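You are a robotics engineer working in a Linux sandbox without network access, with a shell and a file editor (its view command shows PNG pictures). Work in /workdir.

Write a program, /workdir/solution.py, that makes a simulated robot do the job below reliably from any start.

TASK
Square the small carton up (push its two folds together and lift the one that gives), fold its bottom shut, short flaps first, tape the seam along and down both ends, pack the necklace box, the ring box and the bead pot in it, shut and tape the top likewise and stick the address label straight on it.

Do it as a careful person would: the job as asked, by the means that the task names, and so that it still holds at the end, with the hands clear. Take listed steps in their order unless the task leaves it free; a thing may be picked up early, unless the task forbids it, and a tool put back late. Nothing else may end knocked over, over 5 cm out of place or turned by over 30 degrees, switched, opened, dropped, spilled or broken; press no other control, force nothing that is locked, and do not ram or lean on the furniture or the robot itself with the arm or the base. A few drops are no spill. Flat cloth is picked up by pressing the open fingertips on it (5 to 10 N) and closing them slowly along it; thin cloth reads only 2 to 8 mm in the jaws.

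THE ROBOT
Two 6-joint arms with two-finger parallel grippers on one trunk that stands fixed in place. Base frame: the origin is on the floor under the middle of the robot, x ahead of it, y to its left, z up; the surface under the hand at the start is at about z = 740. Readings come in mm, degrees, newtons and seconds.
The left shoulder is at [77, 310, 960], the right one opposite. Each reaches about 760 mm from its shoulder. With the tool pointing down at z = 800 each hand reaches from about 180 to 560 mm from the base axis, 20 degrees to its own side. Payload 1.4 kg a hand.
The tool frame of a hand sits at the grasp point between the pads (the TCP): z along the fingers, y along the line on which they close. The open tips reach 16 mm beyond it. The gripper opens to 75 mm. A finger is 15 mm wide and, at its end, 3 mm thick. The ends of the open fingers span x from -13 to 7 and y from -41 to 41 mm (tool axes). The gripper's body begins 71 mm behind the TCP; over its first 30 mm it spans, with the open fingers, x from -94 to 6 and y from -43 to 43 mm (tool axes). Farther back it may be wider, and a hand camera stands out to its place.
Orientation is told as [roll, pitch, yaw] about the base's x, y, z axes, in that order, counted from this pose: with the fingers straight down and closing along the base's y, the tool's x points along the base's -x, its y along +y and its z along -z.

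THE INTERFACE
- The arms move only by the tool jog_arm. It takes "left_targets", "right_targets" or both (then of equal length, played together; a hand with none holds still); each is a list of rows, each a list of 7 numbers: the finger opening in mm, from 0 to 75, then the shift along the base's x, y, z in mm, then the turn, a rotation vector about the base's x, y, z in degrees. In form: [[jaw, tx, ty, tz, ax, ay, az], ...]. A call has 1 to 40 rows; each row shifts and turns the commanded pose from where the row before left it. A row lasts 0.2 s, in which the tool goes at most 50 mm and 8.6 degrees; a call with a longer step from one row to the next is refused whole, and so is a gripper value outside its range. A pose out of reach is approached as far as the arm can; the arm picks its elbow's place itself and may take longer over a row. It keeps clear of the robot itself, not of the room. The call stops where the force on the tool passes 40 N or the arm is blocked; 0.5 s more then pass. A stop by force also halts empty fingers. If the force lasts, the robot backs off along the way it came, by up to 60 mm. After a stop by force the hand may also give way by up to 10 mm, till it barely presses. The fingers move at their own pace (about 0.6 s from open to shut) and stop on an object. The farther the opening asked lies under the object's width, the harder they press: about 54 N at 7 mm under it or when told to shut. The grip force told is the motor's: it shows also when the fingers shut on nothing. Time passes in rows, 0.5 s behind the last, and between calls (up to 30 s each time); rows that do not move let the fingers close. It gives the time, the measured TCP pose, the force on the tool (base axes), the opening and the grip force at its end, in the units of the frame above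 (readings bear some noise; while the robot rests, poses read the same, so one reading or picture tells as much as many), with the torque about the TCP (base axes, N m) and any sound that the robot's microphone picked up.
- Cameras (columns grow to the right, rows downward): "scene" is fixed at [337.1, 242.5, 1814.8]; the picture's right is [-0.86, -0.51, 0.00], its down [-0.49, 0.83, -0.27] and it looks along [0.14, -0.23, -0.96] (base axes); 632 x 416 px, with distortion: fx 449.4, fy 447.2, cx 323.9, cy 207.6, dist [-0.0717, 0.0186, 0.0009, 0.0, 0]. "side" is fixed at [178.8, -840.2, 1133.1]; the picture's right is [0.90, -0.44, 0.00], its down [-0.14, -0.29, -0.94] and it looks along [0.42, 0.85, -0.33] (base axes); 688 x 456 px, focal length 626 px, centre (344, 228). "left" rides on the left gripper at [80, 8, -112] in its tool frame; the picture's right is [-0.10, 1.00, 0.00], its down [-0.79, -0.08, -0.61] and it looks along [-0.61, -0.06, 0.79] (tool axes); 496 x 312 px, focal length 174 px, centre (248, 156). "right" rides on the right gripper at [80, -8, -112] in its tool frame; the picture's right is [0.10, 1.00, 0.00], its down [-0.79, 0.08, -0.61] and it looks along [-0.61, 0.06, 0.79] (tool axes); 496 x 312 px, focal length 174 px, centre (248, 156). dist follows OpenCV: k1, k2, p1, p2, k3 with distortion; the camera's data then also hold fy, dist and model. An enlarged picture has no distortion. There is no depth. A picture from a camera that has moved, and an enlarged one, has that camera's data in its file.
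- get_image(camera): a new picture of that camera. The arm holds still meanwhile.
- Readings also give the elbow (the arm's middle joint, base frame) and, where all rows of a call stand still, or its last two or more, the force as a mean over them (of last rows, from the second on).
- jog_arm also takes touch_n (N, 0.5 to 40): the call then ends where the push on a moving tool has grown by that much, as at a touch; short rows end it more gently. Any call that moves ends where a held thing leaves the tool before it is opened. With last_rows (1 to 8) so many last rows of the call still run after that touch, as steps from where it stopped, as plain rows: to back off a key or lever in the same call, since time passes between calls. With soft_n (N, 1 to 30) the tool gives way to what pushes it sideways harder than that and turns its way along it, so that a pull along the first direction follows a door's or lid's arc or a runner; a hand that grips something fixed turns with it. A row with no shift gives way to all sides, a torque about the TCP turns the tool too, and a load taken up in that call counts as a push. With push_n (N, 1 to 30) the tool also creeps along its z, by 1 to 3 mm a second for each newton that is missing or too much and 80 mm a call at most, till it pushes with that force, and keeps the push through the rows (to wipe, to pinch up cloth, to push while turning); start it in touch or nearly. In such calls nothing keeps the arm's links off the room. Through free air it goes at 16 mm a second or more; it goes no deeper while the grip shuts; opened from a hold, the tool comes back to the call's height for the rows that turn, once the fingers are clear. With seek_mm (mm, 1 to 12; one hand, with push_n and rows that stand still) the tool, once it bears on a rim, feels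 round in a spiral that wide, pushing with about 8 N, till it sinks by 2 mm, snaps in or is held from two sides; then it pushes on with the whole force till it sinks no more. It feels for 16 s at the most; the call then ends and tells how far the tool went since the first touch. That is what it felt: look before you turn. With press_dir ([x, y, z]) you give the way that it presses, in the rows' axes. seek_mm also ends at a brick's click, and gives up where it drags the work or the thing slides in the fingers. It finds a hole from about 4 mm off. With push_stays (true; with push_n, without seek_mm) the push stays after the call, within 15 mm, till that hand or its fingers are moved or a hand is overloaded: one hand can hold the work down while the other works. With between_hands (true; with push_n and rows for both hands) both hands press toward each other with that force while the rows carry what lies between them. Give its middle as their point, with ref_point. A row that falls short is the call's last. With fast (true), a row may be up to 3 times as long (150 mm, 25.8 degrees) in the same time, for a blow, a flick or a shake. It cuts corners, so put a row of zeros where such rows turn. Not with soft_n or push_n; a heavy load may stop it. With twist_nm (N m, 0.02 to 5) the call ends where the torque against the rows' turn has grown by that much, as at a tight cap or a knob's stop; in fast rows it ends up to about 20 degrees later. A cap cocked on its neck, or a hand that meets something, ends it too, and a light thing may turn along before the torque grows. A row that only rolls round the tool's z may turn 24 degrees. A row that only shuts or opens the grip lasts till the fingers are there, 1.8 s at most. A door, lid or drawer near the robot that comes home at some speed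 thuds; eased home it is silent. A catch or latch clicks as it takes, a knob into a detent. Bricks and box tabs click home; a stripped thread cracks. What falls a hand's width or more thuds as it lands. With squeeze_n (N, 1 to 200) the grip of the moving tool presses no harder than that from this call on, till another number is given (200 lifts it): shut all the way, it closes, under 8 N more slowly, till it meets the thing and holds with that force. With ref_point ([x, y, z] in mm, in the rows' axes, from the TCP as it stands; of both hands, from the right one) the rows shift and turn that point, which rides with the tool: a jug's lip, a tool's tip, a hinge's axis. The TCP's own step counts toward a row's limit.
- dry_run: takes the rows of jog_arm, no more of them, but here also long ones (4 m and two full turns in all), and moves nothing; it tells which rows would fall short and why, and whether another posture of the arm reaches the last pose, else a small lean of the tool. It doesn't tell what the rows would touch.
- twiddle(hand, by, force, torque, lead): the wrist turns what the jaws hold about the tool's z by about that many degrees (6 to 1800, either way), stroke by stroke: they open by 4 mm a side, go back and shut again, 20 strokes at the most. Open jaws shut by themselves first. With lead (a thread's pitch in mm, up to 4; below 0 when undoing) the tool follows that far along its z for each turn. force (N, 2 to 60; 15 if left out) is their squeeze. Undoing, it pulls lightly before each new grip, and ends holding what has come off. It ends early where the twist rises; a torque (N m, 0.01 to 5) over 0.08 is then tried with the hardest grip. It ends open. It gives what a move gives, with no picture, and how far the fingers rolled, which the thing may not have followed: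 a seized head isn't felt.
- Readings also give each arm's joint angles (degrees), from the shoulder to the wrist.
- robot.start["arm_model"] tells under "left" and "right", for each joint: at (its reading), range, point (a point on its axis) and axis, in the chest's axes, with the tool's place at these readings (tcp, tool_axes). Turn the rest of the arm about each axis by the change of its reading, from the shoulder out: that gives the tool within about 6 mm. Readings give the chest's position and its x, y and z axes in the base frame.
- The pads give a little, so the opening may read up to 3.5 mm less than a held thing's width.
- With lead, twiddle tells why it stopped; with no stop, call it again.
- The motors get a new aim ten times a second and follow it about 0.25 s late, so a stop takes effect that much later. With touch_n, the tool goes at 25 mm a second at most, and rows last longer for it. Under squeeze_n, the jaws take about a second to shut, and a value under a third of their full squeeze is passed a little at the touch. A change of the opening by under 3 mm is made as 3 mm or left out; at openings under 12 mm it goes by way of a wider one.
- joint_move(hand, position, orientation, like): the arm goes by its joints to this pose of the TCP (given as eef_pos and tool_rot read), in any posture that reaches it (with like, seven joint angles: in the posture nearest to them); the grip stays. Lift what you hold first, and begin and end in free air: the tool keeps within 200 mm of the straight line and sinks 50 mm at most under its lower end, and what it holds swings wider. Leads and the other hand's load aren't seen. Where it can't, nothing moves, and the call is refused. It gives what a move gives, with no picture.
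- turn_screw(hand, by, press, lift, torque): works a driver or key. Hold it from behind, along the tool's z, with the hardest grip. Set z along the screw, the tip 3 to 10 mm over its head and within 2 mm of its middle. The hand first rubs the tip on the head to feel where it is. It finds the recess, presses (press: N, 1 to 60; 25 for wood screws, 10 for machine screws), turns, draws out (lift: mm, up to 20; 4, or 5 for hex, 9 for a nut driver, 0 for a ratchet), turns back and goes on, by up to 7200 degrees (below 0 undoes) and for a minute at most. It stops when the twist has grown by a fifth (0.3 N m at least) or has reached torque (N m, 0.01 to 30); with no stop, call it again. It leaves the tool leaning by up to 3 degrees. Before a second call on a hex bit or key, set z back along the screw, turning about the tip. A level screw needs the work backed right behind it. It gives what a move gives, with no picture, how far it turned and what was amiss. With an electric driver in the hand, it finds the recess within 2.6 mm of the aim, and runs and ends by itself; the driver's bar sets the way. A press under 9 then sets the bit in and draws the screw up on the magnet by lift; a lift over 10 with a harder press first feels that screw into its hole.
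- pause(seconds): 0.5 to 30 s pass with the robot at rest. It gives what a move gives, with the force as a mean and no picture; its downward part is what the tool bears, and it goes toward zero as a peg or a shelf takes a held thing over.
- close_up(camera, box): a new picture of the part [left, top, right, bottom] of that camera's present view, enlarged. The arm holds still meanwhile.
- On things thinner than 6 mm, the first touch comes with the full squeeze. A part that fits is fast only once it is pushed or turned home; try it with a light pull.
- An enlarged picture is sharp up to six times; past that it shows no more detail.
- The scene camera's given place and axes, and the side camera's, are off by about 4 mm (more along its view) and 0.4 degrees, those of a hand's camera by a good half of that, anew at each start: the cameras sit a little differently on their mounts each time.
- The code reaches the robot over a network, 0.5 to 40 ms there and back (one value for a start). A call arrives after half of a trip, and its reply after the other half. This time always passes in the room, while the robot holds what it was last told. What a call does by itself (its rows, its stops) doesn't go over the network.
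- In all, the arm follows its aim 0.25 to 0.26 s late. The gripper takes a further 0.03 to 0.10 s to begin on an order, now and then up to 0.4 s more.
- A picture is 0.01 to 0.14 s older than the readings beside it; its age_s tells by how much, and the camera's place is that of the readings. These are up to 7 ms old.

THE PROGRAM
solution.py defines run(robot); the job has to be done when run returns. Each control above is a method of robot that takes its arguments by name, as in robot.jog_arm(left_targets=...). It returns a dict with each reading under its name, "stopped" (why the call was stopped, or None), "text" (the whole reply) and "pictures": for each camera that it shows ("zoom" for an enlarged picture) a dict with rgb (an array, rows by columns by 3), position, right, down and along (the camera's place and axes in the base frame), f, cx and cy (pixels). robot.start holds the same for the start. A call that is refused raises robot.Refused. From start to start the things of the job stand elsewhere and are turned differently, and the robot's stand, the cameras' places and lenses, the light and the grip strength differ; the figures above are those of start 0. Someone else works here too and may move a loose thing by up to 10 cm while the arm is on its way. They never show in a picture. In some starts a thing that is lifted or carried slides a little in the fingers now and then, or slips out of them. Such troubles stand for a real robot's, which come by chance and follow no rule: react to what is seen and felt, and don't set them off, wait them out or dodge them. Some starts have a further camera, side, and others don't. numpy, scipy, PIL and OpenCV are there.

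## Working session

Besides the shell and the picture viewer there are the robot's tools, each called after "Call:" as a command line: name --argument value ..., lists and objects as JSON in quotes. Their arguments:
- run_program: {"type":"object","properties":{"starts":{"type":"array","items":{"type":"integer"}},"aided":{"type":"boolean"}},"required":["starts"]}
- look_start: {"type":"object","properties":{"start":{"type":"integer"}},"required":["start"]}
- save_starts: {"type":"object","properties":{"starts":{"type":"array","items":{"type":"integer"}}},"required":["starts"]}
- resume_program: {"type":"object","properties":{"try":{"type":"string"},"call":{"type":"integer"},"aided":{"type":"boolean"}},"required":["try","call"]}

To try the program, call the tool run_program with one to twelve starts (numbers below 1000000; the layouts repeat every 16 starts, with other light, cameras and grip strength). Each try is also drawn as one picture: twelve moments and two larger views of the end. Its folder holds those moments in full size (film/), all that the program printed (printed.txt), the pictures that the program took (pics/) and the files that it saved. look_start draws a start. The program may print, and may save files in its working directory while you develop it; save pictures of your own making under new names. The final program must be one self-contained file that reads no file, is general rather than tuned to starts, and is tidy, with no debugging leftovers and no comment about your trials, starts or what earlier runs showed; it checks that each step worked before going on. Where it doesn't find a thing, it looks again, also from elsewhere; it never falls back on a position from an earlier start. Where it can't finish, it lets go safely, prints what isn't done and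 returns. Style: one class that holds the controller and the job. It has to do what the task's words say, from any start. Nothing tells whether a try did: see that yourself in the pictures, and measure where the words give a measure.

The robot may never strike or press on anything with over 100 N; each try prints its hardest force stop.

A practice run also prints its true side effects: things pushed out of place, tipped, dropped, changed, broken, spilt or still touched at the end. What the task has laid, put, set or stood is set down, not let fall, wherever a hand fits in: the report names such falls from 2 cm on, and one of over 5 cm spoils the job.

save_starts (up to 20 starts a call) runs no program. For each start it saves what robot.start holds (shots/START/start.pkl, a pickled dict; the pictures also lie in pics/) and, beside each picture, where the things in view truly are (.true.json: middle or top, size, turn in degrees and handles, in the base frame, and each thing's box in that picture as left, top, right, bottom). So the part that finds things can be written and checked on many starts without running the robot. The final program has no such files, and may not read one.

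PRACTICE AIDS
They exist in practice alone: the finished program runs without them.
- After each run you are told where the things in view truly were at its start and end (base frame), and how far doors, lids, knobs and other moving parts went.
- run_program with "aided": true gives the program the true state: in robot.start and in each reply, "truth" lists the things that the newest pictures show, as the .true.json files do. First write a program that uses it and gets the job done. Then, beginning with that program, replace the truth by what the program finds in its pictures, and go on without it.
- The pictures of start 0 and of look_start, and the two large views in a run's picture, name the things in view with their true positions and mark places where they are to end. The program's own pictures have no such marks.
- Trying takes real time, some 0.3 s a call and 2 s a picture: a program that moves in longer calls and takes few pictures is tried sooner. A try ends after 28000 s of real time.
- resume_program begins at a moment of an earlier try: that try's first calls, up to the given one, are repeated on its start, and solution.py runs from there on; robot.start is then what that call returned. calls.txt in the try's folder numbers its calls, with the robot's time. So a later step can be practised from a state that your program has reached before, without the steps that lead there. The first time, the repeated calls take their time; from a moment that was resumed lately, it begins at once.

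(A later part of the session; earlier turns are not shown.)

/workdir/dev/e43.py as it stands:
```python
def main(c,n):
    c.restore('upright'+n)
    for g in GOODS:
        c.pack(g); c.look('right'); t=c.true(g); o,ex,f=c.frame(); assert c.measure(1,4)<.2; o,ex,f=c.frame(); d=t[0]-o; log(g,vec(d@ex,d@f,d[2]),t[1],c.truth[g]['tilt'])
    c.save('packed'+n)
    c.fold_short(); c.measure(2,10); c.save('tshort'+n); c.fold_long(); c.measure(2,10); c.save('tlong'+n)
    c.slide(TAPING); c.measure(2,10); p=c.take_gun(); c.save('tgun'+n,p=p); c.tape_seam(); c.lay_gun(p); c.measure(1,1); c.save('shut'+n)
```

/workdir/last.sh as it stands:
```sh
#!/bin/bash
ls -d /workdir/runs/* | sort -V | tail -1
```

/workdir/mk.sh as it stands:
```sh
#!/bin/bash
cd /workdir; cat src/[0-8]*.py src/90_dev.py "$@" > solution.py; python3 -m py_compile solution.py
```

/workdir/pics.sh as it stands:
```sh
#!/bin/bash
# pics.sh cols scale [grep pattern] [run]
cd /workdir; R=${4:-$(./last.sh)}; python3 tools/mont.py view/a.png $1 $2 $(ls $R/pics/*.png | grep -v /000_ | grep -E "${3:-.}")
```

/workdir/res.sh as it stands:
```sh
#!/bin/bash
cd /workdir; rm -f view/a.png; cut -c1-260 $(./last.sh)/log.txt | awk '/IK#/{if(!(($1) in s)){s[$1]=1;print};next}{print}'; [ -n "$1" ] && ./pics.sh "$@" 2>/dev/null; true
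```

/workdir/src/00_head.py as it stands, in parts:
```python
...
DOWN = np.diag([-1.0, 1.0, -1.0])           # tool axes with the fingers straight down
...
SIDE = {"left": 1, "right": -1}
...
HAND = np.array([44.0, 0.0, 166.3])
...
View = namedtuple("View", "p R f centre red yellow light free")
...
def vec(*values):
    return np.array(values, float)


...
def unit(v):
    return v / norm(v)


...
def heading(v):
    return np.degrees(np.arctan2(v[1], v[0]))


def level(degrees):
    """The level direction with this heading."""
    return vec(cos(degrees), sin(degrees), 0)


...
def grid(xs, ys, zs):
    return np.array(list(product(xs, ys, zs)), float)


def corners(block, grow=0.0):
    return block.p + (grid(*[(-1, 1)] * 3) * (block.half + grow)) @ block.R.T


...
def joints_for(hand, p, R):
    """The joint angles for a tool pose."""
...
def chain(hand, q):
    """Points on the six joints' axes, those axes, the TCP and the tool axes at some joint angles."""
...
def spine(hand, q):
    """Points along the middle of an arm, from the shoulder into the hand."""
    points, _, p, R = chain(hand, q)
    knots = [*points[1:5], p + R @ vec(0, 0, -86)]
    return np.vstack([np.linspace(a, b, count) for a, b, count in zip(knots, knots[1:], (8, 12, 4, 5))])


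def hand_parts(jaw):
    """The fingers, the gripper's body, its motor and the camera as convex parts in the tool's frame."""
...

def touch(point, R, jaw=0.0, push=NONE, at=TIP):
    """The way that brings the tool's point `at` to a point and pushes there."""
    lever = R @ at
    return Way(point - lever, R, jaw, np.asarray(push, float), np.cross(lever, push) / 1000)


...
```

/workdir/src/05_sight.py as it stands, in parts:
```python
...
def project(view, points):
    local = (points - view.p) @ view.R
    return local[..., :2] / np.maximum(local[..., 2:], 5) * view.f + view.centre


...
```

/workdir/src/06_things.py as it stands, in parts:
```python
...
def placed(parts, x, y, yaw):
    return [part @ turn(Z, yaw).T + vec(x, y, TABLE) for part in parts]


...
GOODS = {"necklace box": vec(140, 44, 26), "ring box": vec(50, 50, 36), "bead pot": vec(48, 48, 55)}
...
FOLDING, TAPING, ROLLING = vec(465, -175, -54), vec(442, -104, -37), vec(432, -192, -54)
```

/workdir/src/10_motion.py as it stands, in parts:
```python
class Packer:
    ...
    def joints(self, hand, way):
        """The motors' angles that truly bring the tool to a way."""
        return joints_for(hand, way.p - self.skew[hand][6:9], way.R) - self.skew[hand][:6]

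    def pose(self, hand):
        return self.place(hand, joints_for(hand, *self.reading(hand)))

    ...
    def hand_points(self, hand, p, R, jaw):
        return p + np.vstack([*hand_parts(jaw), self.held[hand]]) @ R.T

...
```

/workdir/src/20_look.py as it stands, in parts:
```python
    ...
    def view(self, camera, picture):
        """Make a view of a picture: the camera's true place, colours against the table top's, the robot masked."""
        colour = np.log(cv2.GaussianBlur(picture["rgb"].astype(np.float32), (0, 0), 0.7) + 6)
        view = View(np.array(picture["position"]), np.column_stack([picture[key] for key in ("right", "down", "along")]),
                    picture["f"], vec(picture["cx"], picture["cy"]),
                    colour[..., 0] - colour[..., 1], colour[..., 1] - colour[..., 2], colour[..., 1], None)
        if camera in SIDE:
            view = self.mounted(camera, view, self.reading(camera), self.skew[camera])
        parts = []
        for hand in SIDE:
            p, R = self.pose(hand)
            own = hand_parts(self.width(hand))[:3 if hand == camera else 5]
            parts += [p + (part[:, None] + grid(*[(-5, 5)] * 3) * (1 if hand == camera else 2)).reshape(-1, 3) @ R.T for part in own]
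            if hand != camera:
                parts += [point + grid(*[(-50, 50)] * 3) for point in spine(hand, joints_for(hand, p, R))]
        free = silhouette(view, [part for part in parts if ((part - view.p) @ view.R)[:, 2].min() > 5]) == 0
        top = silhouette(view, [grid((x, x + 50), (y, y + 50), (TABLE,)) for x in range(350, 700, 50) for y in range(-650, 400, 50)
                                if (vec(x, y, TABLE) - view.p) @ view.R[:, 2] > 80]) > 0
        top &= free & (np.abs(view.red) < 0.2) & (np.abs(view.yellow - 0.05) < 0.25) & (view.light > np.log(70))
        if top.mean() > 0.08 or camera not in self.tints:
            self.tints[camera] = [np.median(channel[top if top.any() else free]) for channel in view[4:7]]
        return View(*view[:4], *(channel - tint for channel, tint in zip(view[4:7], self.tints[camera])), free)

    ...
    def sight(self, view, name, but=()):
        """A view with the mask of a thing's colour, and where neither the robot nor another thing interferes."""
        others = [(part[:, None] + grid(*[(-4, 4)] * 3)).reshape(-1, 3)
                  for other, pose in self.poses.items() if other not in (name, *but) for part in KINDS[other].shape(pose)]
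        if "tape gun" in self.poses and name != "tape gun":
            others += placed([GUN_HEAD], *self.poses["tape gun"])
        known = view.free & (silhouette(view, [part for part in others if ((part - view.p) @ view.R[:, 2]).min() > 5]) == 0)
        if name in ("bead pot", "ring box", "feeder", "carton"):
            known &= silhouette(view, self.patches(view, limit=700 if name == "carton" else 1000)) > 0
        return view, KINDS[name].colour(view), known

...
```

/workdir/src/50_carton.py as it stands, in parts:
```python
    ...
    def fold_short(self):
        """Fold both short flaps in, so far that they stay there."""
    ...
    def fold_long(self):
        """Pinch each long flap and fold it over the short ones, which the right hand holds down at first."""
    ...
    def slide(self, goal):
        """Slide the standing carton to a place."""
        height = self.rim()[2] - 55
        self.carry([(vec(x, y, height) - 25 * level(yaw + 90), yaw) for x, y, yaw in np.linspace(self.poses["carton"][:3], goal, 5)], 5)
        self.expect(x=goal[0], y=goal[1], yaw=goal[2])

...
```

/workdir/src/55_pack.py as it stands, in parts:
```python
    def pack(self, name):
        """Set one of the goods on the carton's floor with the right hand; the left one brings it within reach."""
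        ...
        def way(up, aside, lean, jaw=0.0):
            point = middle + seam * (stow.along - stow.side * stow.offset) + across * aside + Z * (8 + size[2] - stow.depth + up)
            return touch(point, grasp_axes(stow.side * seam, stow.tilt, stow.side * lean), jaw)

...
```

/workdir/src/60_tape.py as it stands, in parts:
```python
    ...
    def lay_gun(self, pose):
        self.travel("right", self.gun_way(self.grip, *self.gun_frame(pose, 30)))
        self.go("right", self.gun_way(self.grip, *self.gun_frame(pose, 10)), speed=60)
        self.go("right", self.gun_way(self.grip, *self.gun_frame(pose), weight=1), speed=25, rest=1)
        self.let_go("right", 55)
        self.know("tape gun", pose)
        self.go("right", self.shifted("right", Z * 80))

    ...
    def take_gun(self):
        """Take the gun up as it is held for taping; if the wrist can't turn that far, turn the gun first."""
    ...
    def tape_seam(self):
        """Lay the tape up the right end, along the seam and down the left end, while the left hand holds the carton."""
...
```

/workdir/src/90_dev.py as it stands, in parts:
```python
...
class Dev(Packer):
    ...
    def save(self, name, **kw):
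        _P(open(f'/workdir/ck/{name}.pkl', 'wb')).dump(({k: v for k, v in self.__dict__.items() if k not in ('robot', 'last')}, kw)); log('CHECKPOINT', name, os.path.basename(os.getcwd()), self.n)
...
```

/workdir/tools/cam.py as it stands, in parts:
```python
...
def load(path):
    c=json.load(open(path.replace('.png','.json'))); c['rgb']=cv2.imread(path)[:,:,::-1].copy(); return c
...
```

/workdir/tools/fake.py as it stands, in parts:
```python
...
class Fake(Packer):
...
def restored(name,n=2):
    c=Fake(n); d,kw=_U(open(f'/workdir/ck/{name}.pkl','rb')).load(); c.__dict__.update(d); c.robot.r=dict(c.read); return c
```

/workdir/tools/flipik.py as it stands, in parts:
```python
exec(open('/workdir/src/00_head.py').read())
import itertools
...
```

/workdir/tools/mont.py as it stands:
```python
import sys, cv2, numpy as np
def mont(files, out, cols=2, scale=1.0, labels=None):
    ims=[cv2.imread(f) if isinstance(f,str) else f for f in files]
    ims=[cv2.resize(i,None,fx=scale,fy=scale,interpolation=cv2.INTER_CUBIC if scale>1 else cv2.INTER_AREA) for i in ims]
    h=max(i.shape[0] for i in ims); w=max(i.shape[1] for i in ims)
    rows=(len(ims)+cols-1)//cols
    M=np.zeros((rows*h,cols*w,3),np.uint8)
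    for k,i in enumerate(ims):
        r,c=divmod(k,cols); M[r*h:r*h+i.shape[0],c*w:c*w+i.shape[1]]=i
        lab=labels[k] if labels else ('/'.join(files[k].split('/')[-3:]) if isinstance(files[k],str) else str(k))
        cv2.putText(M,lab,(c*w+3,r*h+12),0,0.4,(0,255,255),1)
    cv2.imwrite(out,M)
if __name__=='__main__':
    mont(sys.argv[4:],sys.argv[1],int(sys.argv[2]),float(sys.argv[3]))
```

```bash
cd /workdir && ls runs/092*/ runs/092*/film && cat runs/092*/log.txt | cut -c1-250 && sed -n 255,285p runs/092*/calls.txt | cut -c1-200
```

```text
runs/092_start30/:
calls.txt
film
film.png
log.txt
pics
printed.txt
solution.py
v290_m15.pkl
v309_m22.pkl

runs/092_start30/film:
00_336s.png
01_355s.png
02_397s.png
03_419s.png
04_442s.png
05_465s.png
06_523s.png
07_552s.png
08_591s.png
09_626s.png
10_696s.png
11_712s.png
   !#267 the left forearm leant on something, up to 5 N
   !#268 the left forearm leant on something, up to 4 N
over c=[527.0, -124.0, 792.0] yaw=-53.0 tilt=90 wall=89.3 [(2, 1), (2, 3)]
in c=[528.0, -123.0, 792.0] yaw=-52.0 tilt=90 wall=89.3 [(2, 1), (5, 4)]
down c=[528.0, -123.0, 792.0] yaw=-52.0 tilt=90 wall=89.3 [(2, 0), (8, 1)] [ 2.8 -1.5  3.3]
#290 m15 seen [ 472.6 -171.8  -52.5    0.     0.3    1.1    4.     6.6   -2.3   90. ] | true [ 469.7 -171.3  792.2] -52.4 [ 0. -0.  1.] wall=89.3 bot(lrfb)=[89.9, 89.9, 90.2, 90.2] top=[-0.4, 0.4, -3.7, 0.6]
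necklace box [-13.8  28.1  20. ] -52.51021893832677 0
over c=[532.0, -120.0, 792.0] yaw=-52.0 tilt=90 wall=89.3 [(2, 2), (4, 1)]
in c=[532.0, -120.0, 792.0] yaw=-52.0 tilt=90 wall=89.3 [(2, 0), (4, 1)]
down c=[532.0, -120.0, 792.0] yaw=-52.0 tilt=90 wall=89.3 [(2, 0), (8, 1)] [1.5 2.9 3.9]
#309 m22 seen [ 471.4 -172.5  -51.8    0.    -0.1    1.5    4.    11.6   -3.5   90. ] | true [ 468.3 -171.8  792.2] -51.8 [ 0. -0.  1.] wall=89.3 bot(lrfb)=[89.9, 89.9, 90.2, 90.2] top=[-0.4, 0.4, -5.2, 0.6]
run:1447 main:1452 AssertionError()
255 612.5 s jog_arm
256 612.5 s get_image
257 614.2 s jog_arm
258 615.3 s jog_arm
259 616.3 s jog_arm
260 617.4 s jog_arm
261 620.5 s jog_arm
262 621.5 s jog_arm
263 626.1 s jog_arm
264 627.0 s jog_arm
265 628.0 s jog_arm
266 628.9 s jog_arm
267 630.2 s jog_arm
268 631.6 s jog_arm
269 632.5 s jog_arm
270 637.8 s jog_arm
271 645.3 s jog_arm
272 645.3 s get_image
273 646.7 s jog_arm
274 647.7 s jog_arm
275 648.6 s jog_arm
276 649.6 s jog_arm
277 650.7 s jog_arm
278 654.1 s jog_arm
279 654.8 s jog_arm
280 660.0 s jog_arm
281 660.1 s close_up
282 664.3 s jog_arm
283 664.4 s close_up
284 665.5 s jog_arm
285 665.5 s close_up
```

View /workdir/runs/092_start30/film/09_626s.png

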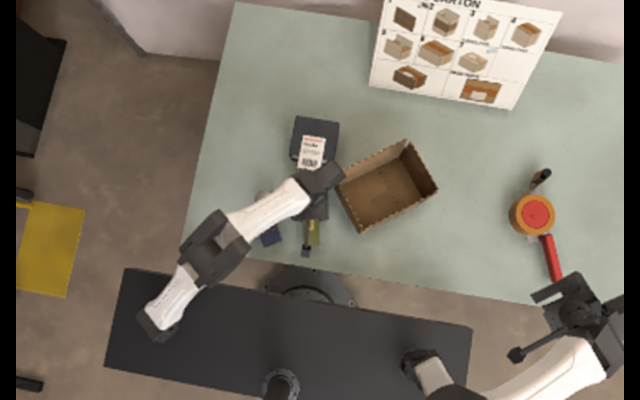

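```bash
cd /workdir && cat tools/env.py && cat > dev/q1.py <<'EOF'
exec(open('/workdir/tools/fake.py').read())
c=restored('upright30',14)
print(c.poses)
old=Fake.move
def mv(s,left=None,right=None,**kw):
    r=old(s,left,right,**kw)
    if left is not None:
        w=s.way['left']; q=s.joints('left',w); pts=chain('left',q)[0]
        print(s.robot.n,w.p,w.R[:,2],w.R[:,0],w.jaw,q,pts[3],pts[4])
    return r
Fake.move=mv
c.pack('necklace box')
EOF
python3 dev/q1.py; grep -l "forearm leant" runs/*/log.txt | head -30; grep -h "leant" runs/*/log.txt | sed 's/.*the/the/; s/, up.*//' | sort | uniq -c
```

```text
import glob
src=''.join(open(f).read() for f in sorted(glob.glob('/workdir/src/[0-8]*.py')))
exec(src)
np.set_printoptions(precision=1, suppress=True, linewidth=170)
{'feeder': array([569.6,  22.2,   0.5]), 'bead pot': array([391.6, 124.5,   1.9]), 'ring box': array([300. , 100. ,  31.5]), 'necklace box': array([460. , 180. , 130.6]), 'tape gun': array([ 434.3, -607.9,   19.6]), 'carton': array([ 467.7, -175.8,  -53.6,    0. ,    0.6,    1.1,    4. ,    2.4,   -2.1,   90. ])}
1 [460. 180. 833.] [-0.  0. -1.] [-0.7  0.8 -0. ] 75 [ 19.2  46.2  73.   58.4  88.8 -28. ] [ 488.4  151.1 1075.7] [ 491.3  150.1 1001.8]
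2 [460. 180. 813.] [-0.  0. -1.] [-0.7  0.8 -0. ] 64.0 [ 19.2  47.7  75.1  54.9  88.8 -28. ] [ 488.5  151.1 1055.7] [491.4 150.1 981.7]
3 [460. 180. 793.] [-0.  0. -1.] [-0.7  0.8 -0. ] 64.0 [ 19.2  49.4  76.8  51.5  88.8 -28. ] [ 488.5  151.1 1035.6] [491.4 150.1 961.7]
4 [458.5 180.7 794.2] [-0.  0. -1.] [-0.7  0.8 -0. ] 64.0 [ 19.1  48.9  77.3  51.4  88.8 -28. ] [ 487.1  151.8 1036.8] [489.9 150.8 962.9]
5 [458.5 180.7 764.2] [-0.  0. -1.] [-0.7  0.8 -0. ] 64.0 [ 19.1  52.   79.1  46.6  88.8 -28. ] [ 487.1  151.7 1006.8] [490.  150.7 932.8]
6 [458.5 180.7 764.2] [-0.  0. -1.] [-0.7  0.8 -0. ] 0 [ 19.1  52.   79.1  46.6  88.8 -28. ] [ 487.1  151.7 1006.8] [490.  150.7 932.8]
7 [458.5 180.7 776.2] [-0.  0. -1.] [-0.7  0.8 -0. ] 0 [ 19.1  50.7  78.5  48.4  88.8 -28. ] [ 487.1  151.7 1018.8] [490.  150.7 944.9]
8 [360.   0. 777.] [-0.  0. -1.] [-1.  -0.2 -0. ] 0 [40.  49.8 80.  47.8 88.8 52.8] [ 403.6   12.1 1019.6] [405.9  10.2 945.7]
9 [360.   0. 771.] [-0.  0. -1.] [-1.  -0.2 -0. ] 0 [40.  50.4 80.3 46.9 88.8 52.8] [ 403.6   12.1 1013.6] [405.9  10.2 939.7]
10 [358.4   0.7 772.2] [-0.  0. -1.] [-1.  -0.2 -0. ] 0 [40.  50.  80.9 46.7 88.8 52.8] [ 402.    12.8 1014.8] [404.3  10.8 940.9]
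11 [358.4   0.7 764.2] [-0.  0. -1.] [-1.  -0.2 -0. ] 0 [40.  50.8 81.3 45.5 88.8 52.8] [ 402.    12.8 1006.8] [404.3  10.8 932.9]
12 [358.4   0.7 764.2] [-0.  0. -1.] [-1.  -0.2 -0. ] 60.0 [40.  50.8 81.3 45.5 88.8 52.8] [ 402.    12.8 1006.8] [404.3  10.8 932.9]
13 [358.4   0.7 834.2] [-0.  0. -1.] [-1.  -0.2 -0. ] 60.0 [40.  44.4 75.9 57.3 88.8 52.8] [ 401.8   12.9 1076.9] [ 404.2   11.  1003. ]
14 [ 226.5  535.8 1005. ] [ 0.2  0.3 -0.9] [-0.6 -0.7 -0.3] 75 [-55.8  -4.5 102.6  59.7  86.9  -3.2] [ 200.6  506.8 1248.4] [ 216.4  530.  1179.9]
runs/061_start2/log.txt
runs/062_start2/log.txt
runs/087_start30/log.txt
runs/092_start30/log.txt
     12 the left forearm leant on something
      4 the right forearm leant on something
```

```bash
cd /workdir && cat > dev/q2.py <<'EOF'
exec(open('/workdir/tools/env.py').read())
import pickle,os
from PIL import Image
ims=[]
for n,cam,hand in ((0,'side','right'),(0,'scene','left'),(0,'scene','right'),(2,'side','right'),(3,'side','right'),(5,'side','right'),(4,'side','right'),(6,'side','right')):
    s=pickle.load(open(f'shots/{n}/start.pkl','rb'))
    if cam not in s['pictures']: continue
    P=s['pictures'][cam]; v=View(np.array(P['position']),np.column_stack([P[k] for k in ('right','down','along')]),P['f'],vec(P['cx'],P['cy']),0,0,0,0)
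    p=np.array(s[hand+'_eef_pos']); R=Rotation.from_euler('xyz',s[hand+'_tool_rot'],degrees=True).as_matrix()@DOWN
    q=joints_for(hand,p,R); pts,h,_,_=chain(hand,q); K=4
    im=cv2.resize(P['rgb'],None,fx=K,fy=K,interpolation=cv2.INTER_CUBIC)
    pr=lambda x:tuple((project(v,x)*K).astype(int).tolist())
    for x in spine(hand,q): cv2.circle(im,pr(x),3,(255,0,0),-1)
    for d in range(-100,101,20): cv2.circle(im,pr(pts[4]+h[4]*SIDE[hand]*d),4,(0,255,0) if d>0 else (0,100,255),-1)
    u,w=pr(pts[4]); 
    if 0<u<im.shape[1] and 0<w<im.shape[0]:
        im=cv2.copyMakeBorder(im,300,300,300,300,cv2.BORDER_CONSTANT); ims.append(cv2.resize(im[w:w+600,u:u+600],(450,450))); print(n,cam,hand,h[4]*SIDE[hand])
ims=ims[:6]+[ims[0]*0]*(6-len(ims[:6]))
Image.fromarray(np.vstack([np.hstack(ims[:3]),np.hstack(ims[3:])])).save('view/a.png')
EOF
python3 dev/q2.py
```

```text
0 side right [1.  0.2 0. ]
0 scene right [1.  0.2 0. ]
2 side right [0.9 0.5 0. ]
4 side right [1. 0. 0.]
```

View /workdir/view/a.png

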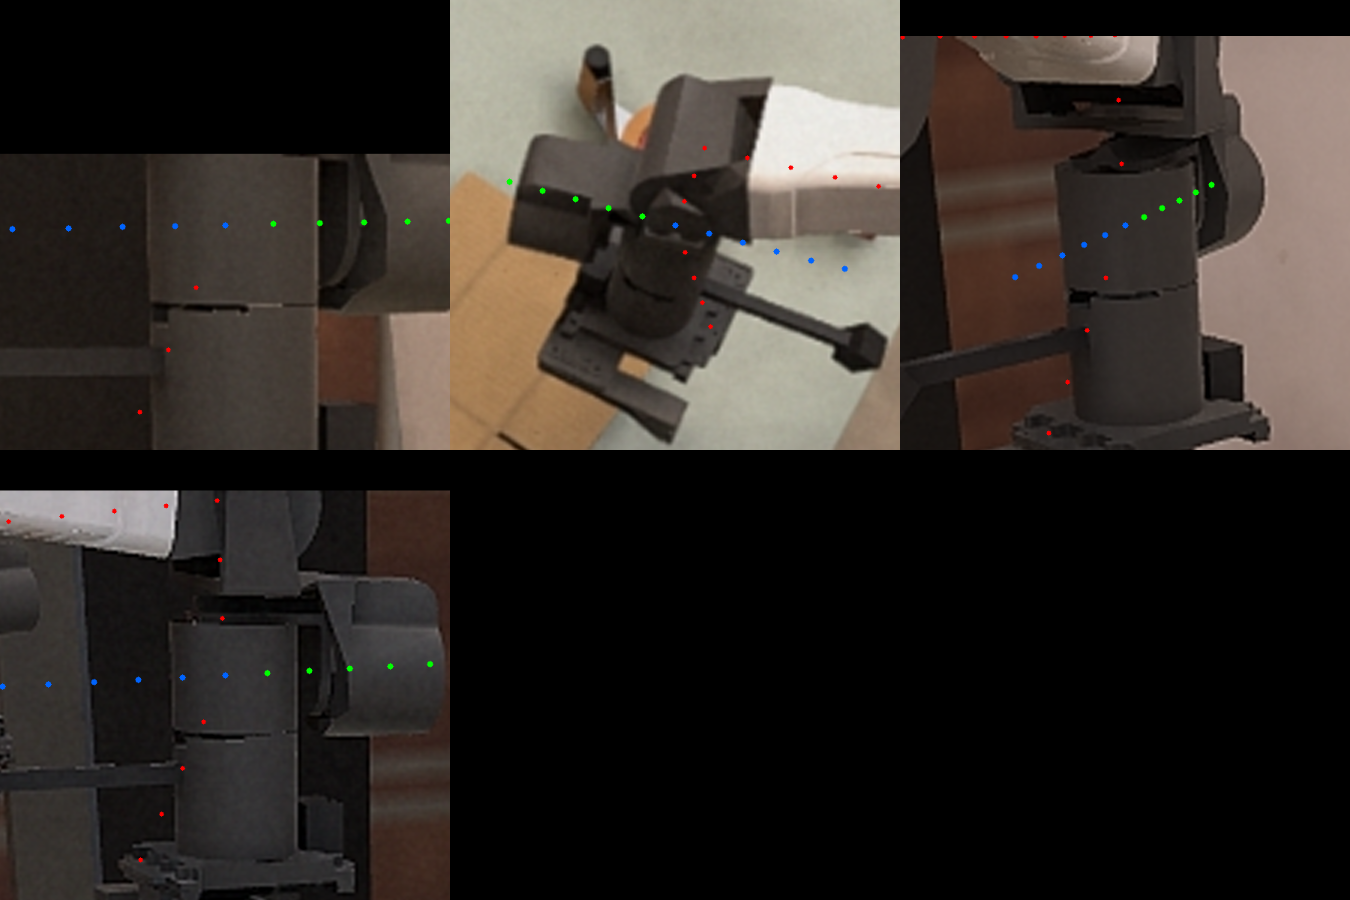

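```bash
cd /workdir && python3 - <<'EOF'
import re
def sub(f,a,b,n=1):
    s=open(f).read(); assert s.count(a)>=1,(f,a); open(f,'w').write(s.replace(a,b) if n==0 else s.replace(a,b,n))
sub('src/00_head.py','def touch(point','''def wrist_motor(hand, p, R):
    """Points of the motor that stands out from the wrist at a tool pose."""
    wrist = p - R @ HAND
    aside = level(heading(wrist - vec(60, 300 * SIDE[hand], 0)) + 90)
    out = unit(np.cross(R[:, 2], aside))
    return wrist + grid((50, 100), (-27, 27), (-27, 27)) @ np.array([out, aside, np.cross(out, aside)])


def touch(point''')
sub('src/10_motion.py','return p + np.vstack([*hand_parts(jaw), self.held[hand]]) @ R.T','return np.vstack([p + np.vstack([*hand_parts(jaw), self.held[hand]]) @ R.T, wrist_motor(hand, p, R)])')
sub('src/20_look.py','''                parts += [point + grid(*[(-50, 50)] * 3) for point in spine(hand, joints_for(hand, p, R))]
''','''                parts += [point + grid(*[(-50, 50)] * 3) for point in spine(hand, joints_for(hand, p, R))]
                parts += [grown(wrist_motor(hand, p, R), 12)]
''')
sub('src/20_look.py','''[p + (part[:, None] + grid(*[(-5, 5)] * 3) * (1 if hand == camera else 2)).reshape(-1, 3) @ R.T for part in own]''','''[p + grown(part, 5 if hand == camera else 10) @ R.T for part in own]''')
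sub('src/20_look.py','''        others = [(part[:, None] + grid(*[(-4, 4)] * 3)).reshape(-1, 3)
                  for other''','''        others = [grown(part, 4)
                  for other''')
sub('src/20_look.py','''        known = view.free & (silh''','''        if name == "carton" and self.poses["carton"][-1] == 90:
            others += placed([grid((-88, 88), (-58, 58), (0, 62))], *self.poses["carton"][:3])      # the goods in it
        known = view.free & (silh''')
sub('src/00_head.py','def corners(block','''def grown(points, by):
    return (points[:, None] + grid(*[(-by, by)] * 3)).reshape(-1, 3)


def corners(block''')
EOF
python3 dev/q1.py | tail -8; cat > dev/q3.py <<'EOF'
exec(open('/workdir/tools/fake.py').read())
c=restored('upright30',14)
t=time.time()
for g in GOODS: c.pack(g)
c.fold_short(); c.robot.thick=2; c.fold_long(); c.robot.thick=0; c.slide(TAPING); c.robot.thick=22; p=c.take_gun(); c.tape_seam.__func__.__globals__; Fake.note_tape=lambda *a:0; c.tape_seam(); c.lay_gun(p)
print(time.time()-t,c.least,c.robot.n)
EOF
python3 dev/q3.py; ./mk.sh dev/e43.py
```

```text
7 [458.5 180.7 776.2] [-0.  0. -1.] [-0.7  0.8 -0. ] 0 [ 19.1  50.7  78.5  48.4  88.8 -28. ] [ 487.1  151.7 1018.8] [490.  150.7 944.9]
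8 [340.  20. 777.] [-0.  0. -1.] [-1.  -0.2 -0. ] 0 [39.6 44.2 90.6 42.9 88.8 52.5] [ 383.6   32.  1019.6] [385.9  30.1 945.6]
9 [340.  20. 771.] [-0.  0. -1.] [-1.  -0.2 -0. ] 0 [39.6 44.9 90.9 41.9 88.8 52.5] [ 383.6   32.  1013.6] [385.9  30.1 939.6]
10 [338.4  20.7 772.2] [-0.  0. -1.] [-1.  -0.2 -0. ] 0 [39.7 44.4 91.4 41.8 88.8 52.5] [ 382.    32.7 1014.8] [384.3  30.7 940.8]
11 [338.4  20.7 764.2] [-0.  0. -1.] [-1.  -0.2 -0. ] 0 [39.7 45.4 91.8 40.5 88.8 52.5] [ 382.    32.7 1006.8] [384.4  30.7 932.8]
12 [338.4  20.7 764.2] [-0.  0. -1.] [-1.  -0.2 -0. ] 60.0 [39.7 45.4 91.8 40.5 88.8 52.5] [ 382.    32.7 1006.8] [384.4  30.7 932.8]
13 [338.4  20.7 834.2] [-0.  0. -1.] [-1.  -0.2 -0. ] 60.0 [39.7 38.1 86.7 52.8 88.8 52.5] [ 381.8   32.8 1076.9] [ 384.2   30.9 1003. ]
14 [ 226.5  535.8 1005. ] [ 0.2  0.3 -0.9] [-0.6 -0.7 -0.3] 75 [-55.8  -4.5 102.6  59.7  86.9  -3.2] [ 200.6  506.8 1248.4] [ 216.4  530.  1179.9]
   IK left [422.5 -93.1 851. ] [ 58.4  56.3 120.7 -87.4 111.7 -81.4] 0.6
21.2861270904541 0.6336771398790972 145
```

Call:
resume_program --try "091_start30" --call 254 --aided true

```text
start 30: the program ran to its end; ended at 1020 s after 190 calls; force stops 0; side effects: none; picture: runs/093_start30/film.png
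truly, at the start (base frame, mm): small carton middle [424.0, -192.0, 742.0], turned -79.0 degrees; necklace box middle [420.0, 10.0, 753.0], turned -94.0 degrees; small carton inside top [380.0, -200.0, 813.0], turned -79.0 degrees; ring box middle [277.0, -38.0, 758.0], turned -146.0 degrees; bead pot middle [398.0, 134.0, 767.0], turned 72.0 degrees; address label middle [538.0, 30.0, 815.0], turned -90.0 degrees; small carton front bottom flap middle [339.0, -208.0, 742.0], turned to 0.0 degrees (shut 90.0, open 0.0); small carton left bottom flap middle [337.0, -178.0, 748.0], turned to 0.0 degrees (shut 90.0, open 0.0); small carton back bottom flap middle [365.0, -345.0, 751.0], turned to 0.0 degrees (shut 90.0, open 0.0); small carton right bottom flap middle [375.0, -374.0, 744.0], turned to -0.0 degrees (shut 90.0, open 0.0); small carton left wall middle [418.0, -162.0, 748.0], turned to 2.0 degrees (shut 90.0, open 0.0); small carton back wall middle [450.0, -329.0, 751.0], turned to 178.0 degrees (shut 90.0, open 0.0); small carton right wall middle [456.0, -359.0, 744.0], turned to 2.0 degrees (shut 90.0, open 0.0); small carton left top flap middle [499.0, -147.0, 748.0], turned to 0.0 degrees (shut 90.0, open 0.0); small carton front top flap middle [509.0, -176.0, 742.0], turned to 0.0 degrees (shut 90.0, open 0.0); small carton back top flap middle [535.0, -313.0, 751.0], turned to 0.0 degrees (shut 90.0, open 0.0)
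truly, at the end (base frame, mm): small carton middle [434.0, 0.0, 792.0], turned -55.0 degrees; necklace box middle [398.0, -16.0, 760.0], turned -54.0 degrees; small carton inside top [375.0, -42.0, 748.0], turned -55.0 degrees; ring box middle [383.0, -90.0, 765.0], turned 36.0 degrees; bead pot middle [351.0, -50.0, 773.0], turned -135.0 degrees; address label middle [538.0, 30.0, 815.0], turned -90.0 degrees; red tape gun middle [443.0, -605.0, 769.0], turned 21.0 degrees
truly, parts that move: small carton front bottom flap turns from 90 (shut) to 0 (open) degrees: 0 at the start, 0 to 90.3 on the way, 90 at the end; small carton left bottom flap turns from 90 (shut) to 0 (open) degrees: 0 at the start, 0 to 89.9 on the way, 89.7 at the end; small carton back bottom flap turns from 90 (shut) to 0 (open) degrees: 0 at the start, 0 to 90.3 on the way, 90 at the end; small carton right bottom flap turns from 90 (shut) to 0 (open) degrees: -0 at the start, -0 to 89.9 on the way, 89.7 at the end; small carton left wall turns from 90 (shut) to 0 (open) degrees: 2 at the start, 2 to 89.3 on the way, 89.3 at the end; small carton back wall turns from 90 (shut) to 0 (open) degrees: 178 at the start, 90.7 to 178 on the way, 90.7 at the end; small carton right wall turns from 90 (shut) to 0 (open) degrees: 2 at the start, 2 to 89.3 on the way, 89.3 at the end; small carton left top flap turns from 90 (shut) to 0 (open) degrees: 0 at the start, -0.7 to 132.9 on the way, 90 at the end
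solution.py:1418: UserWarning: Optimal rotation is not uniquely or poorly defined for the given sets of vectors.
  a, b = np.array(a, float), np.array(b, float); R = Rotation.align_vectors(b - b.mean(0), a - a.mean(0))[0].as_matrix()
```

```bash
cd /workdir && ./res.sh
```

```text
over c=[528.0, -125.0, 792.0] yaw=-53.0 tilt=90 wall=89.3 [(2, 0), (1, 3)]
in c=[529.0, -124.0, 792.0] yaw=-53.0 tilt=90 wall=89.3 [(2, 1), (6, 0)]
down c=[529.0, -124.0, 792.0] yaw=-53.0 tilt=90 wall=89.3 [(2, 1), (8, 1)] [ 3.2 -1.4  3.5]
#290 m05 seen [ 473.6 -172.2  -52.5    0.     0.1    1.7    4.     7.3   -2.4   90. ] | true [ 470.7 -171.3  792.2] -52.4 [ 0. -0.  1.] wall=89.3 bot(lrfb)=[89.9, 89.9, 90.3, 90.3] top=[-0.7, 0.4, -3.7, 0.6]
necklace box [-10.4  28.   20. ] -54.51021893832677 0
over c=[533.0, -120.0, 792.0] yaw=-52.0 tilt=90 wall=89.3 [(2, 1), (3, 4)]
in c=[533.0, -120.0, 792.0] yaw=-52.0 tilt=90 wall=89.3 [(2, 1), (4, 1)]
down c=[533.0, -120.0, 792.0] yaw=-52.0 tilt=90 wall=89.3 [(2, 0), (8, 2)] [1.4 1.7 3.7]
#309 m05 seen [ 472.3 -173.   -51.9    0.     0.3    2.3    3.9    9.5   -2.7   90. ] | true [ 470.1 -171.8  792.2] -51.9 [ 0. -0.  1.] wall=89.3 bot(lrfb)=[89.9, 89.9, 90.2, 90.2] top=[-0.7, 0.4, -4.1, 0.6]
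ring box [ 40.1 -23.   25. ] 38.48978106167323 0
over c=[532.0, -120.0, 792.0] yaw=-52.0 tilt=90 wall=89.3 [(1, 1), (2, 4)]
in c=[532.0, -120.0, 792.0] yaw=-52.0 tilt=90 wall=89.3 [(1, 1), (4, 1)]
down c=[532.0, -120.0, 792.0] yaw=-52.0 tilt=90 wall=89.3 [(1, 1), (6, 3)] [2.6 0.2 2. ]
#345 m05 seen [ 471.9 -173.2  -52.2    0.     0.2    2.6    3.8   11.    -2.8   90. ] | true [ 469.1 -172.8  792.2] -51.9 [ 0. -0.  1.] wall=89.3 bot(lrfb)=[89.9, 89.9, 90.2, 90.2] top=[-0.7, 0.4, -4.1, 0.6]
bead pot [-14.2 -25.2  33. ] -133.51021893832677 5
CHECKPOINT packed30 093_start30 345
#353 m08 seen [ 472.  -172.4  -51.9    0.     1.3   72.    72.    -1.1   -2.6   90. ] | true [ 470.  -173.4  792.2] -51.6 [ 0. -0.  1.] wall=89.3 bot(lrfb)=[89.9, 89.9, 90.2, 90.2] top=[73.2, 73.2, -4.1, 0.7]
CHECKPOINT tshort30 093_start30 353
   IK#361 left [424.4 -91.  851. ] [ 58.5  56.4 120.1 -86.9 113.6 -81.4] 1.1
#373 m09 seen [ 470.9 -175.1  -51.8    0.    -0.7   85.    85.    47.5   41.    90. ] | true [ 470.7 -175.9  792.2] -51.7 [ 0. -0.  1.] wall=89.3 bot(lrfb)=[89.8, 89.8, 90.1, 90.1] top=[86.4, 86.5, 40.4, 40.9]
CHECKPOINT tlong30 093_start30 373
#382 m08 seen [ 445.7 -108.3  -36.1    0.     1.3   85.    85.    79.8   43.3   90. ] | true [ 468.4 -116.7  811.5] -149.0 [-0.9  0.3  0.2] wall=89.3 bot(lrfb)=[89.8, 89.8, 90.1, 90.1] top=[86.4, 86.5, 40.4, 40.8]
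CHECKPOINT tgun30 093_start30 389
#393 (135, -52, 92) -1.2 [137.2   3.1 -49.8] F [-1.2 -0.4 -1.5] 
#394 (122, -52, 92) -2.1 [123.1   2.3 -50.8] F [-1.3 -1.4 -1.8] 
#395 (115.5, -52, 92) -2.5 [117.5   0.9 -50.6] F [-1.2 -0.7 -0.3] 
   !#396 heard: rip
#397 (115.5, -52, 92, -5) -3.5 [111.7   2.4 -50.7] F [-4.3  0.2 -0.7] c=[492.0, -43.0, 792.0] yaw=-36.0 bot(lrfb)=[89.8, 89.8, 90.1, 90.1] top=[90.0, 90.0, 90.3, 90.3] gun err c [ 0.7 -5.3 -6.6] axis tilt 90 want 90.7
   !#398 heard: snap, rip
#398 (115.5, -18, 90, -5, -1) -4.9 [111.1   3.7 -14.8] F [-5.1 -0.5  1.3] 
   !#399 heard: rip
#399 (115.5, -9, 88, -4.5, -1) -6.3 [111.7   3.4  -2.5] F [-5.2 -0.6 -0.7] 
#400 (115.5, -3, 88, -3.5, -1) -7.0 [112.1   1.8   2.7] F [-3.7 -0.1 -0.3] 
#401 (115.5, 2, 88, -2.5, -1) -8.2 [109.3   3.    9.8] F [-5.4 -1.1 -0.7] 
   !#402 heard: rip
#402 (115.5, 6, 88, -2.5, -1) -8.9 [105.    1.6  12.8] F [-1.5 -0.7 -0.8] 
#403 (98, 12, 88, -1, 7) 5.8 [113.8 -14.5  -9. ] F [-2.5 -0.1 -0.8] 
#405 (60, 12, 88, -1, 8) 10.0 [112.  -16.4 -17.6] F [-6.1  0.7 -0.5] c=[492.0, -43.0, 792.0] yaw=-36.0 bot(lrfb)=[89.8, 89.8, 90.1, 90.1] top=[90.0, 90.0, 90.3, 90.3] gun err c [ 0.9 -5.6 -7.2] axis tilt 86 want 86.2
   !#406 heard: snap
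#408 (30, 12, 79, -1, 9) 10.0 [ 42.3 -34.1 -33.3] F [-5.5 -0.6 -1.3] 
#409 (0, 12, 70, -1, 9) 10.0 [ 31.5 -48.8 -30.7] F [-8.9  0.3 -1. ] 
#410 (-30, 12, 59, -1, 9) 10.0 [ 17.  -60.3 -20.1] F [-9.8  0.2 -2.8] 
#411 (-55, 12, 50, -1, 9) 10.0 [  0.4 -64.7  -6.1] F [-9.2  1.3 -6.6] 
   !#412 heard: rip
#413 (-74, 12, 36, -1, 7) 8.0 [-71.7   5.   10.4] F [-1.2  3.1 -8.2] c=[434.0, 0.0, 792.0] yaw=-55.0 bot(lrfb)=[89.8, 89.7, 90.0, 90.0] top=[90.0, 90.0, 90.3, 90.0] gun err c [ 5.4  0.5 -5.5] axis tilt 89 want 89.1
#414 (-82, 12, 36, -1, 6) 4.0 [-81.9   9.9  11.2] F [-0.6 -0.1 -6.2] 
   !#415 heard: rip
#415 (-87, 12, 36, -1, 6) 0.2 [-90.1   9.4  11.2] F [-0.4 -0.9 -6.4] 
#416 (-92, 12, 36, -1, 6) -3.1 [-96.8   8.5  11.8] F [-0.2 -1.5 -5.1] 
#417 (-97, 12, 36, -1, 4.5) -5.9 [-102.9    6.8   12.9] F [-1.  -1.1 -4.4] 
   !#418 heard: rip
#418 (-102, 12, 36, -1, 4.5) -7.6 [-109.3    4.3   12.9] F [ 0.2 -0.2 -4.7] 
#419 (-107, 12, 36, -1, 4.5) -8.7 [-113.9    2.8   12.9] F [-1.1 -0.4 -3.7] 
#420 (-112, 12, 36, -1, 4.5) -9.2 [-118.4    1.1   13. ] F [-0.8 -0.7 -4.6] 
#421 (-117, 12, 36, -1, 4.5) -9.0 [-123.9   -0.5   13.1] F [-0.9  0.7 -3.9] 
   !#422 heard: rip
#422 (-122, 12, 36, -1, 4.5) -8.5 [-128.8   -1.2   12.9] F [-1.7  0.3 -4.6] 
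#423 (-127, 12, 36, -1, 4.5) -8.2 [-132.8   -0.8   12.7] F [-1.4  1.8 -5.6] 
#424 (-132, 12, 36, -1, 4.5) -7.7 [-138.4   -1.1   13. ] F [-2.6  1.2 -5.7] 
#425 (-137, 12, 36, -1, 4.5) -7.5 [-142.4   -0.6   13.1] F [-1.1  0.6 -4.2] 
   !#426 heard: rip
#426 (-115.5, -12, 36, 1.5, 1) -0.9 [-101.1    2.1   12.8] F [ 0.5 -0.4 -5.2] 
#427 (-115.5, -14, 36, 6.5, 1) 10.0 [-67.8 -32.5  13.2] F [ 0.9  0.4 -3.4] 
   !#428 heard: rip
#428 (-115.5, -33, 38, 6.5, 1) 10.0 [-56.2 -23.5  11.5] F [ 0.4  0.  -6.3] 
#430 (-115.5, -52, 42, 6.5, 1) 10.0 [-45.3 -18.1  10.7] F [ 1.5 -0.2 -8.6] c=[434.0, 0.0, 792.0] yaw=-55.0 bot(lrfb)=[89.8, 89.7, 90.0, 90.0] top=[90.0, 90.0, 90.3, 90.0] gun err c [ 2.9 -0.1 -5.9] axis tilt 90 want 89.9
   !#431 heard: rip
#431 (-115.5, -52, 55, 5, 1) 6.7 [-40.7   8.3  13.7] F [ 0.3  1.2 -6.6] 
#432 (-115.5, -52, 55) -7.8 [-76.   36.3  15.3] F [-0.8  0.6 -9.3] 
   !#433 heard: snap
#434 (-145, -52, 55) -10.0 [-129.7   41.    16.6] F [-0.7 -0.9 -8.5] c=[434.0, 0.0, 792.0] yaw=-55.0 bot(lrfb)=[89.8, 89.7, 90.0, 90.0] top=[90.0, 90.0, 90.3, 90.0] gun err c [ 3.  -0.9 -6.2] axis tilt 98 want 101.0
#444 m02 seen [371.7 -48.8 -55.4   0.    0.4  90.   90.   90.   90.   90. ] | true [0. 0. 0.] 0 [0. 0. 0.] wall=89.3 bot(lrfb)=[89.7, 89.7, 90.0, 90.0] top=[90.0, 90.0, 90.3, 90.0]
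CHECKPOINT shut30 093_start30 444
```

View /workdir/runs/093_start30/film.png

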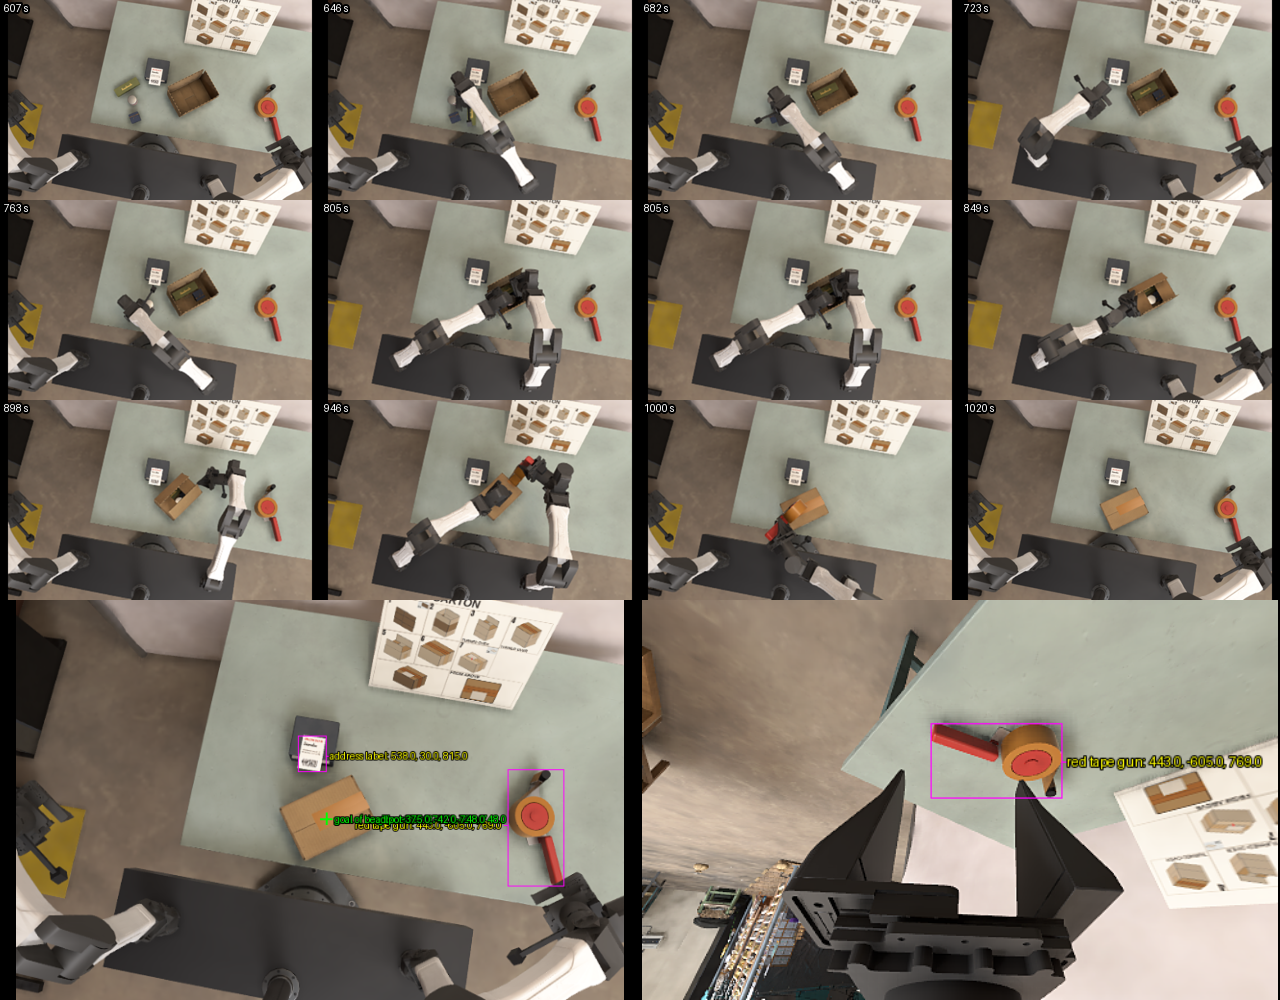

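```bash
cd /workdir && ls runs/093_start30/pics/*.png | tail -12; sed -n 388,408p runs/093_start30/calls.txt; grep -A32 "CHECKPOINT gun30" runs/091_start30/log.txt | cut -c1-150; python3 tools/mont.py view/a.png 3 0.8 $(ls runs/093_start30/pics/*.png | tail -7 | head -6)
```

```text
runs/093_start30/pics/396_right.png
runs/093_start30/pics/398_zoom.png
runs/093_start30/pics/407_zoom.png
runs/093_start30/pics/428_zoom.png
runs/093_start30/pics/438_zoom.png
runs/093_start30/pics/440_right.png
runs/093_start30/pics/453_zoom.png
runs/093_start30/pics/462_zoom.png
runs/093_start30/pics/470_zoom.png
runs/093_start30/pics/487_zoom.png
runs/093_start30/pics/491_zoom.png
runs/093_start30/pics/502_zoom.png
388 912.6 s jog_arm
389 914.4 s jog_arm
390 922.2 s jog_arm
391 927.9 s jog_arm
392 933.9 s jog_arm
393 935.2 s jog_arm
394 936.4 s jog_arm
395 937.5 s jog_arm
396 939.7 s jog_arm
397 939.7 s close_up
398 941.6 s jog_arm
399 942.8 s jog_arm
400 943.9 s jog_arm
401 945.1 s jog_arm
402 946.0 s jog_arm
403 948.0 s jog_arm
404 949.7 s jog_arm
405 949.8 s close_up
406 953.1 s jog_arm
407 957.1 s jog_arm
408 959.6 s jog_arm
CHECKPOINT gun30 091_start30 177
#181 (135, -52, 92) -0.7 [139.    1.7 -50.9] F [-3.3 -3.1 -1.5] 
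#182 (122, -52, 92) -0.9 [125.2   0.6 -51.3] F [-1.   0.6 -1.1] 
#183 (115.5, -52, 92) -1.4 [119.7   1.1 -51.3] F [-5.1 -1.4 -1. ] 
#185 (115.5, -52, 92, -5) -1.9 [114.9   1.4 -50.6] F [-3.1  0.4  0. ] c=[404.0, -161.0, 861.0] yaw=-37.0 bot(lrfb)=[90.0, 90.0, 90.3, 90.3] gun err c 
   !#186 heard: rip
#186 (115.5, -18, 90, -5, -1) -2.9 [114.7   2.4 -16.2] F [-5.4  0.3  0. ] 
   !#187 heard: rip
#187 (115.5, -9, 88, -4.5, -1) -4.3 [114.9   3.6  -2.6] F [-4.7  0.2 -0.3] 
#188 (115.5, -3, 88, -3.5, -1) -4.8 [115.8   1.4   1.6] F [-2.5  0.7  0.4] 
#189 (115.5, 2, 88, -2.5, -1) -5.9 [113.1   2.6  10.1] F [-1.4  1.7 -1. ] 
#190 (115.5, 6, 88, -2.5, -1) -6.4 [107.5   1.3  15.2] F [-2.3  0.1 -0.9] 
#191 (115.5, 10, 88, -2.5, -1) -6.6 [101.4   0.5  18.5] F [-1.8  0.  -2.1] 
   !#192 heard: rip
#192 (98, 12, 88, -1, 7) -1.2 [89.2  3.  16.6] F [-1.6  0.9 -7.5] 
   !#193 heard: rip
#194 (60, 12, 88, -1, 8) -2.6 [63.8  3.4 16.9] F [ -2.3  -0.4 -10.2] c=[404.0, -161.0, 861.0] yaw=-37.0 bot(lrfb)=[90.0, 90.0, 90.3, 90.3] gun err c [
   !#197 heard: rip
#197 (30, 12, 79, -1, 9) -2.5 [27.7 -0.3 16.4] F [-1.5 -1.1 -9.8] 
   !#198 heard: rip
#198 (0, 12, 70, -1, 9) -3.6 [-1.3  2.8 16.7] F [ -0.9   0.4 -10.8] 
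   !#199 heard: rip, rip
#199 (-30, 12, 59, -1, 9) -4.4 [-30.7   2.   16.3] F [-0.5 -0.2 -9.7] 
   !#200 heard: rip
#200 (-55, 12, 50, -1, 9) -5.1 [-57.9   1.8  16. ] F [ 0.  -0.5 -9. ] 
   !#201 heard: rip
#202 (-74, 12, 36, -1, 7) -5.8 [-77.5   1.6  16. ] F [-0.5 -0.1 -7.7] c=[404.0, -161.0, 861.0] yaw=-37.0 bot(lrfb)=[90.0, 90.0, 90.3, 90.3] gun err c 
#203 (-82, 12, 36, -1, 6) -6.3 [-84.    1.4  15.9] F [-1.3  0.6 -6.5] 
#204 (-87, 12, 36, -1, 6) -6.6 [-88.9   0.5  16.1] F [-2.   0.7 -5.6] 
   !#205 heard: rip
#205 (-92, 12, 36, -1, 6) -6.7 [-94.1   0.2  16. ] F [-0.9  0.4 -6. ] 
#206 (-97, 12, 36, -1, 4.5) -6.5 [-98.9  -0.4  16.4] F [-0.4  1.2 -4.6] 
#207 (-102, 12, 36, -1, 4.5) -6.5 [-103.3   -0.    16.3] F [-0.2  0.3 -5.1] 
```

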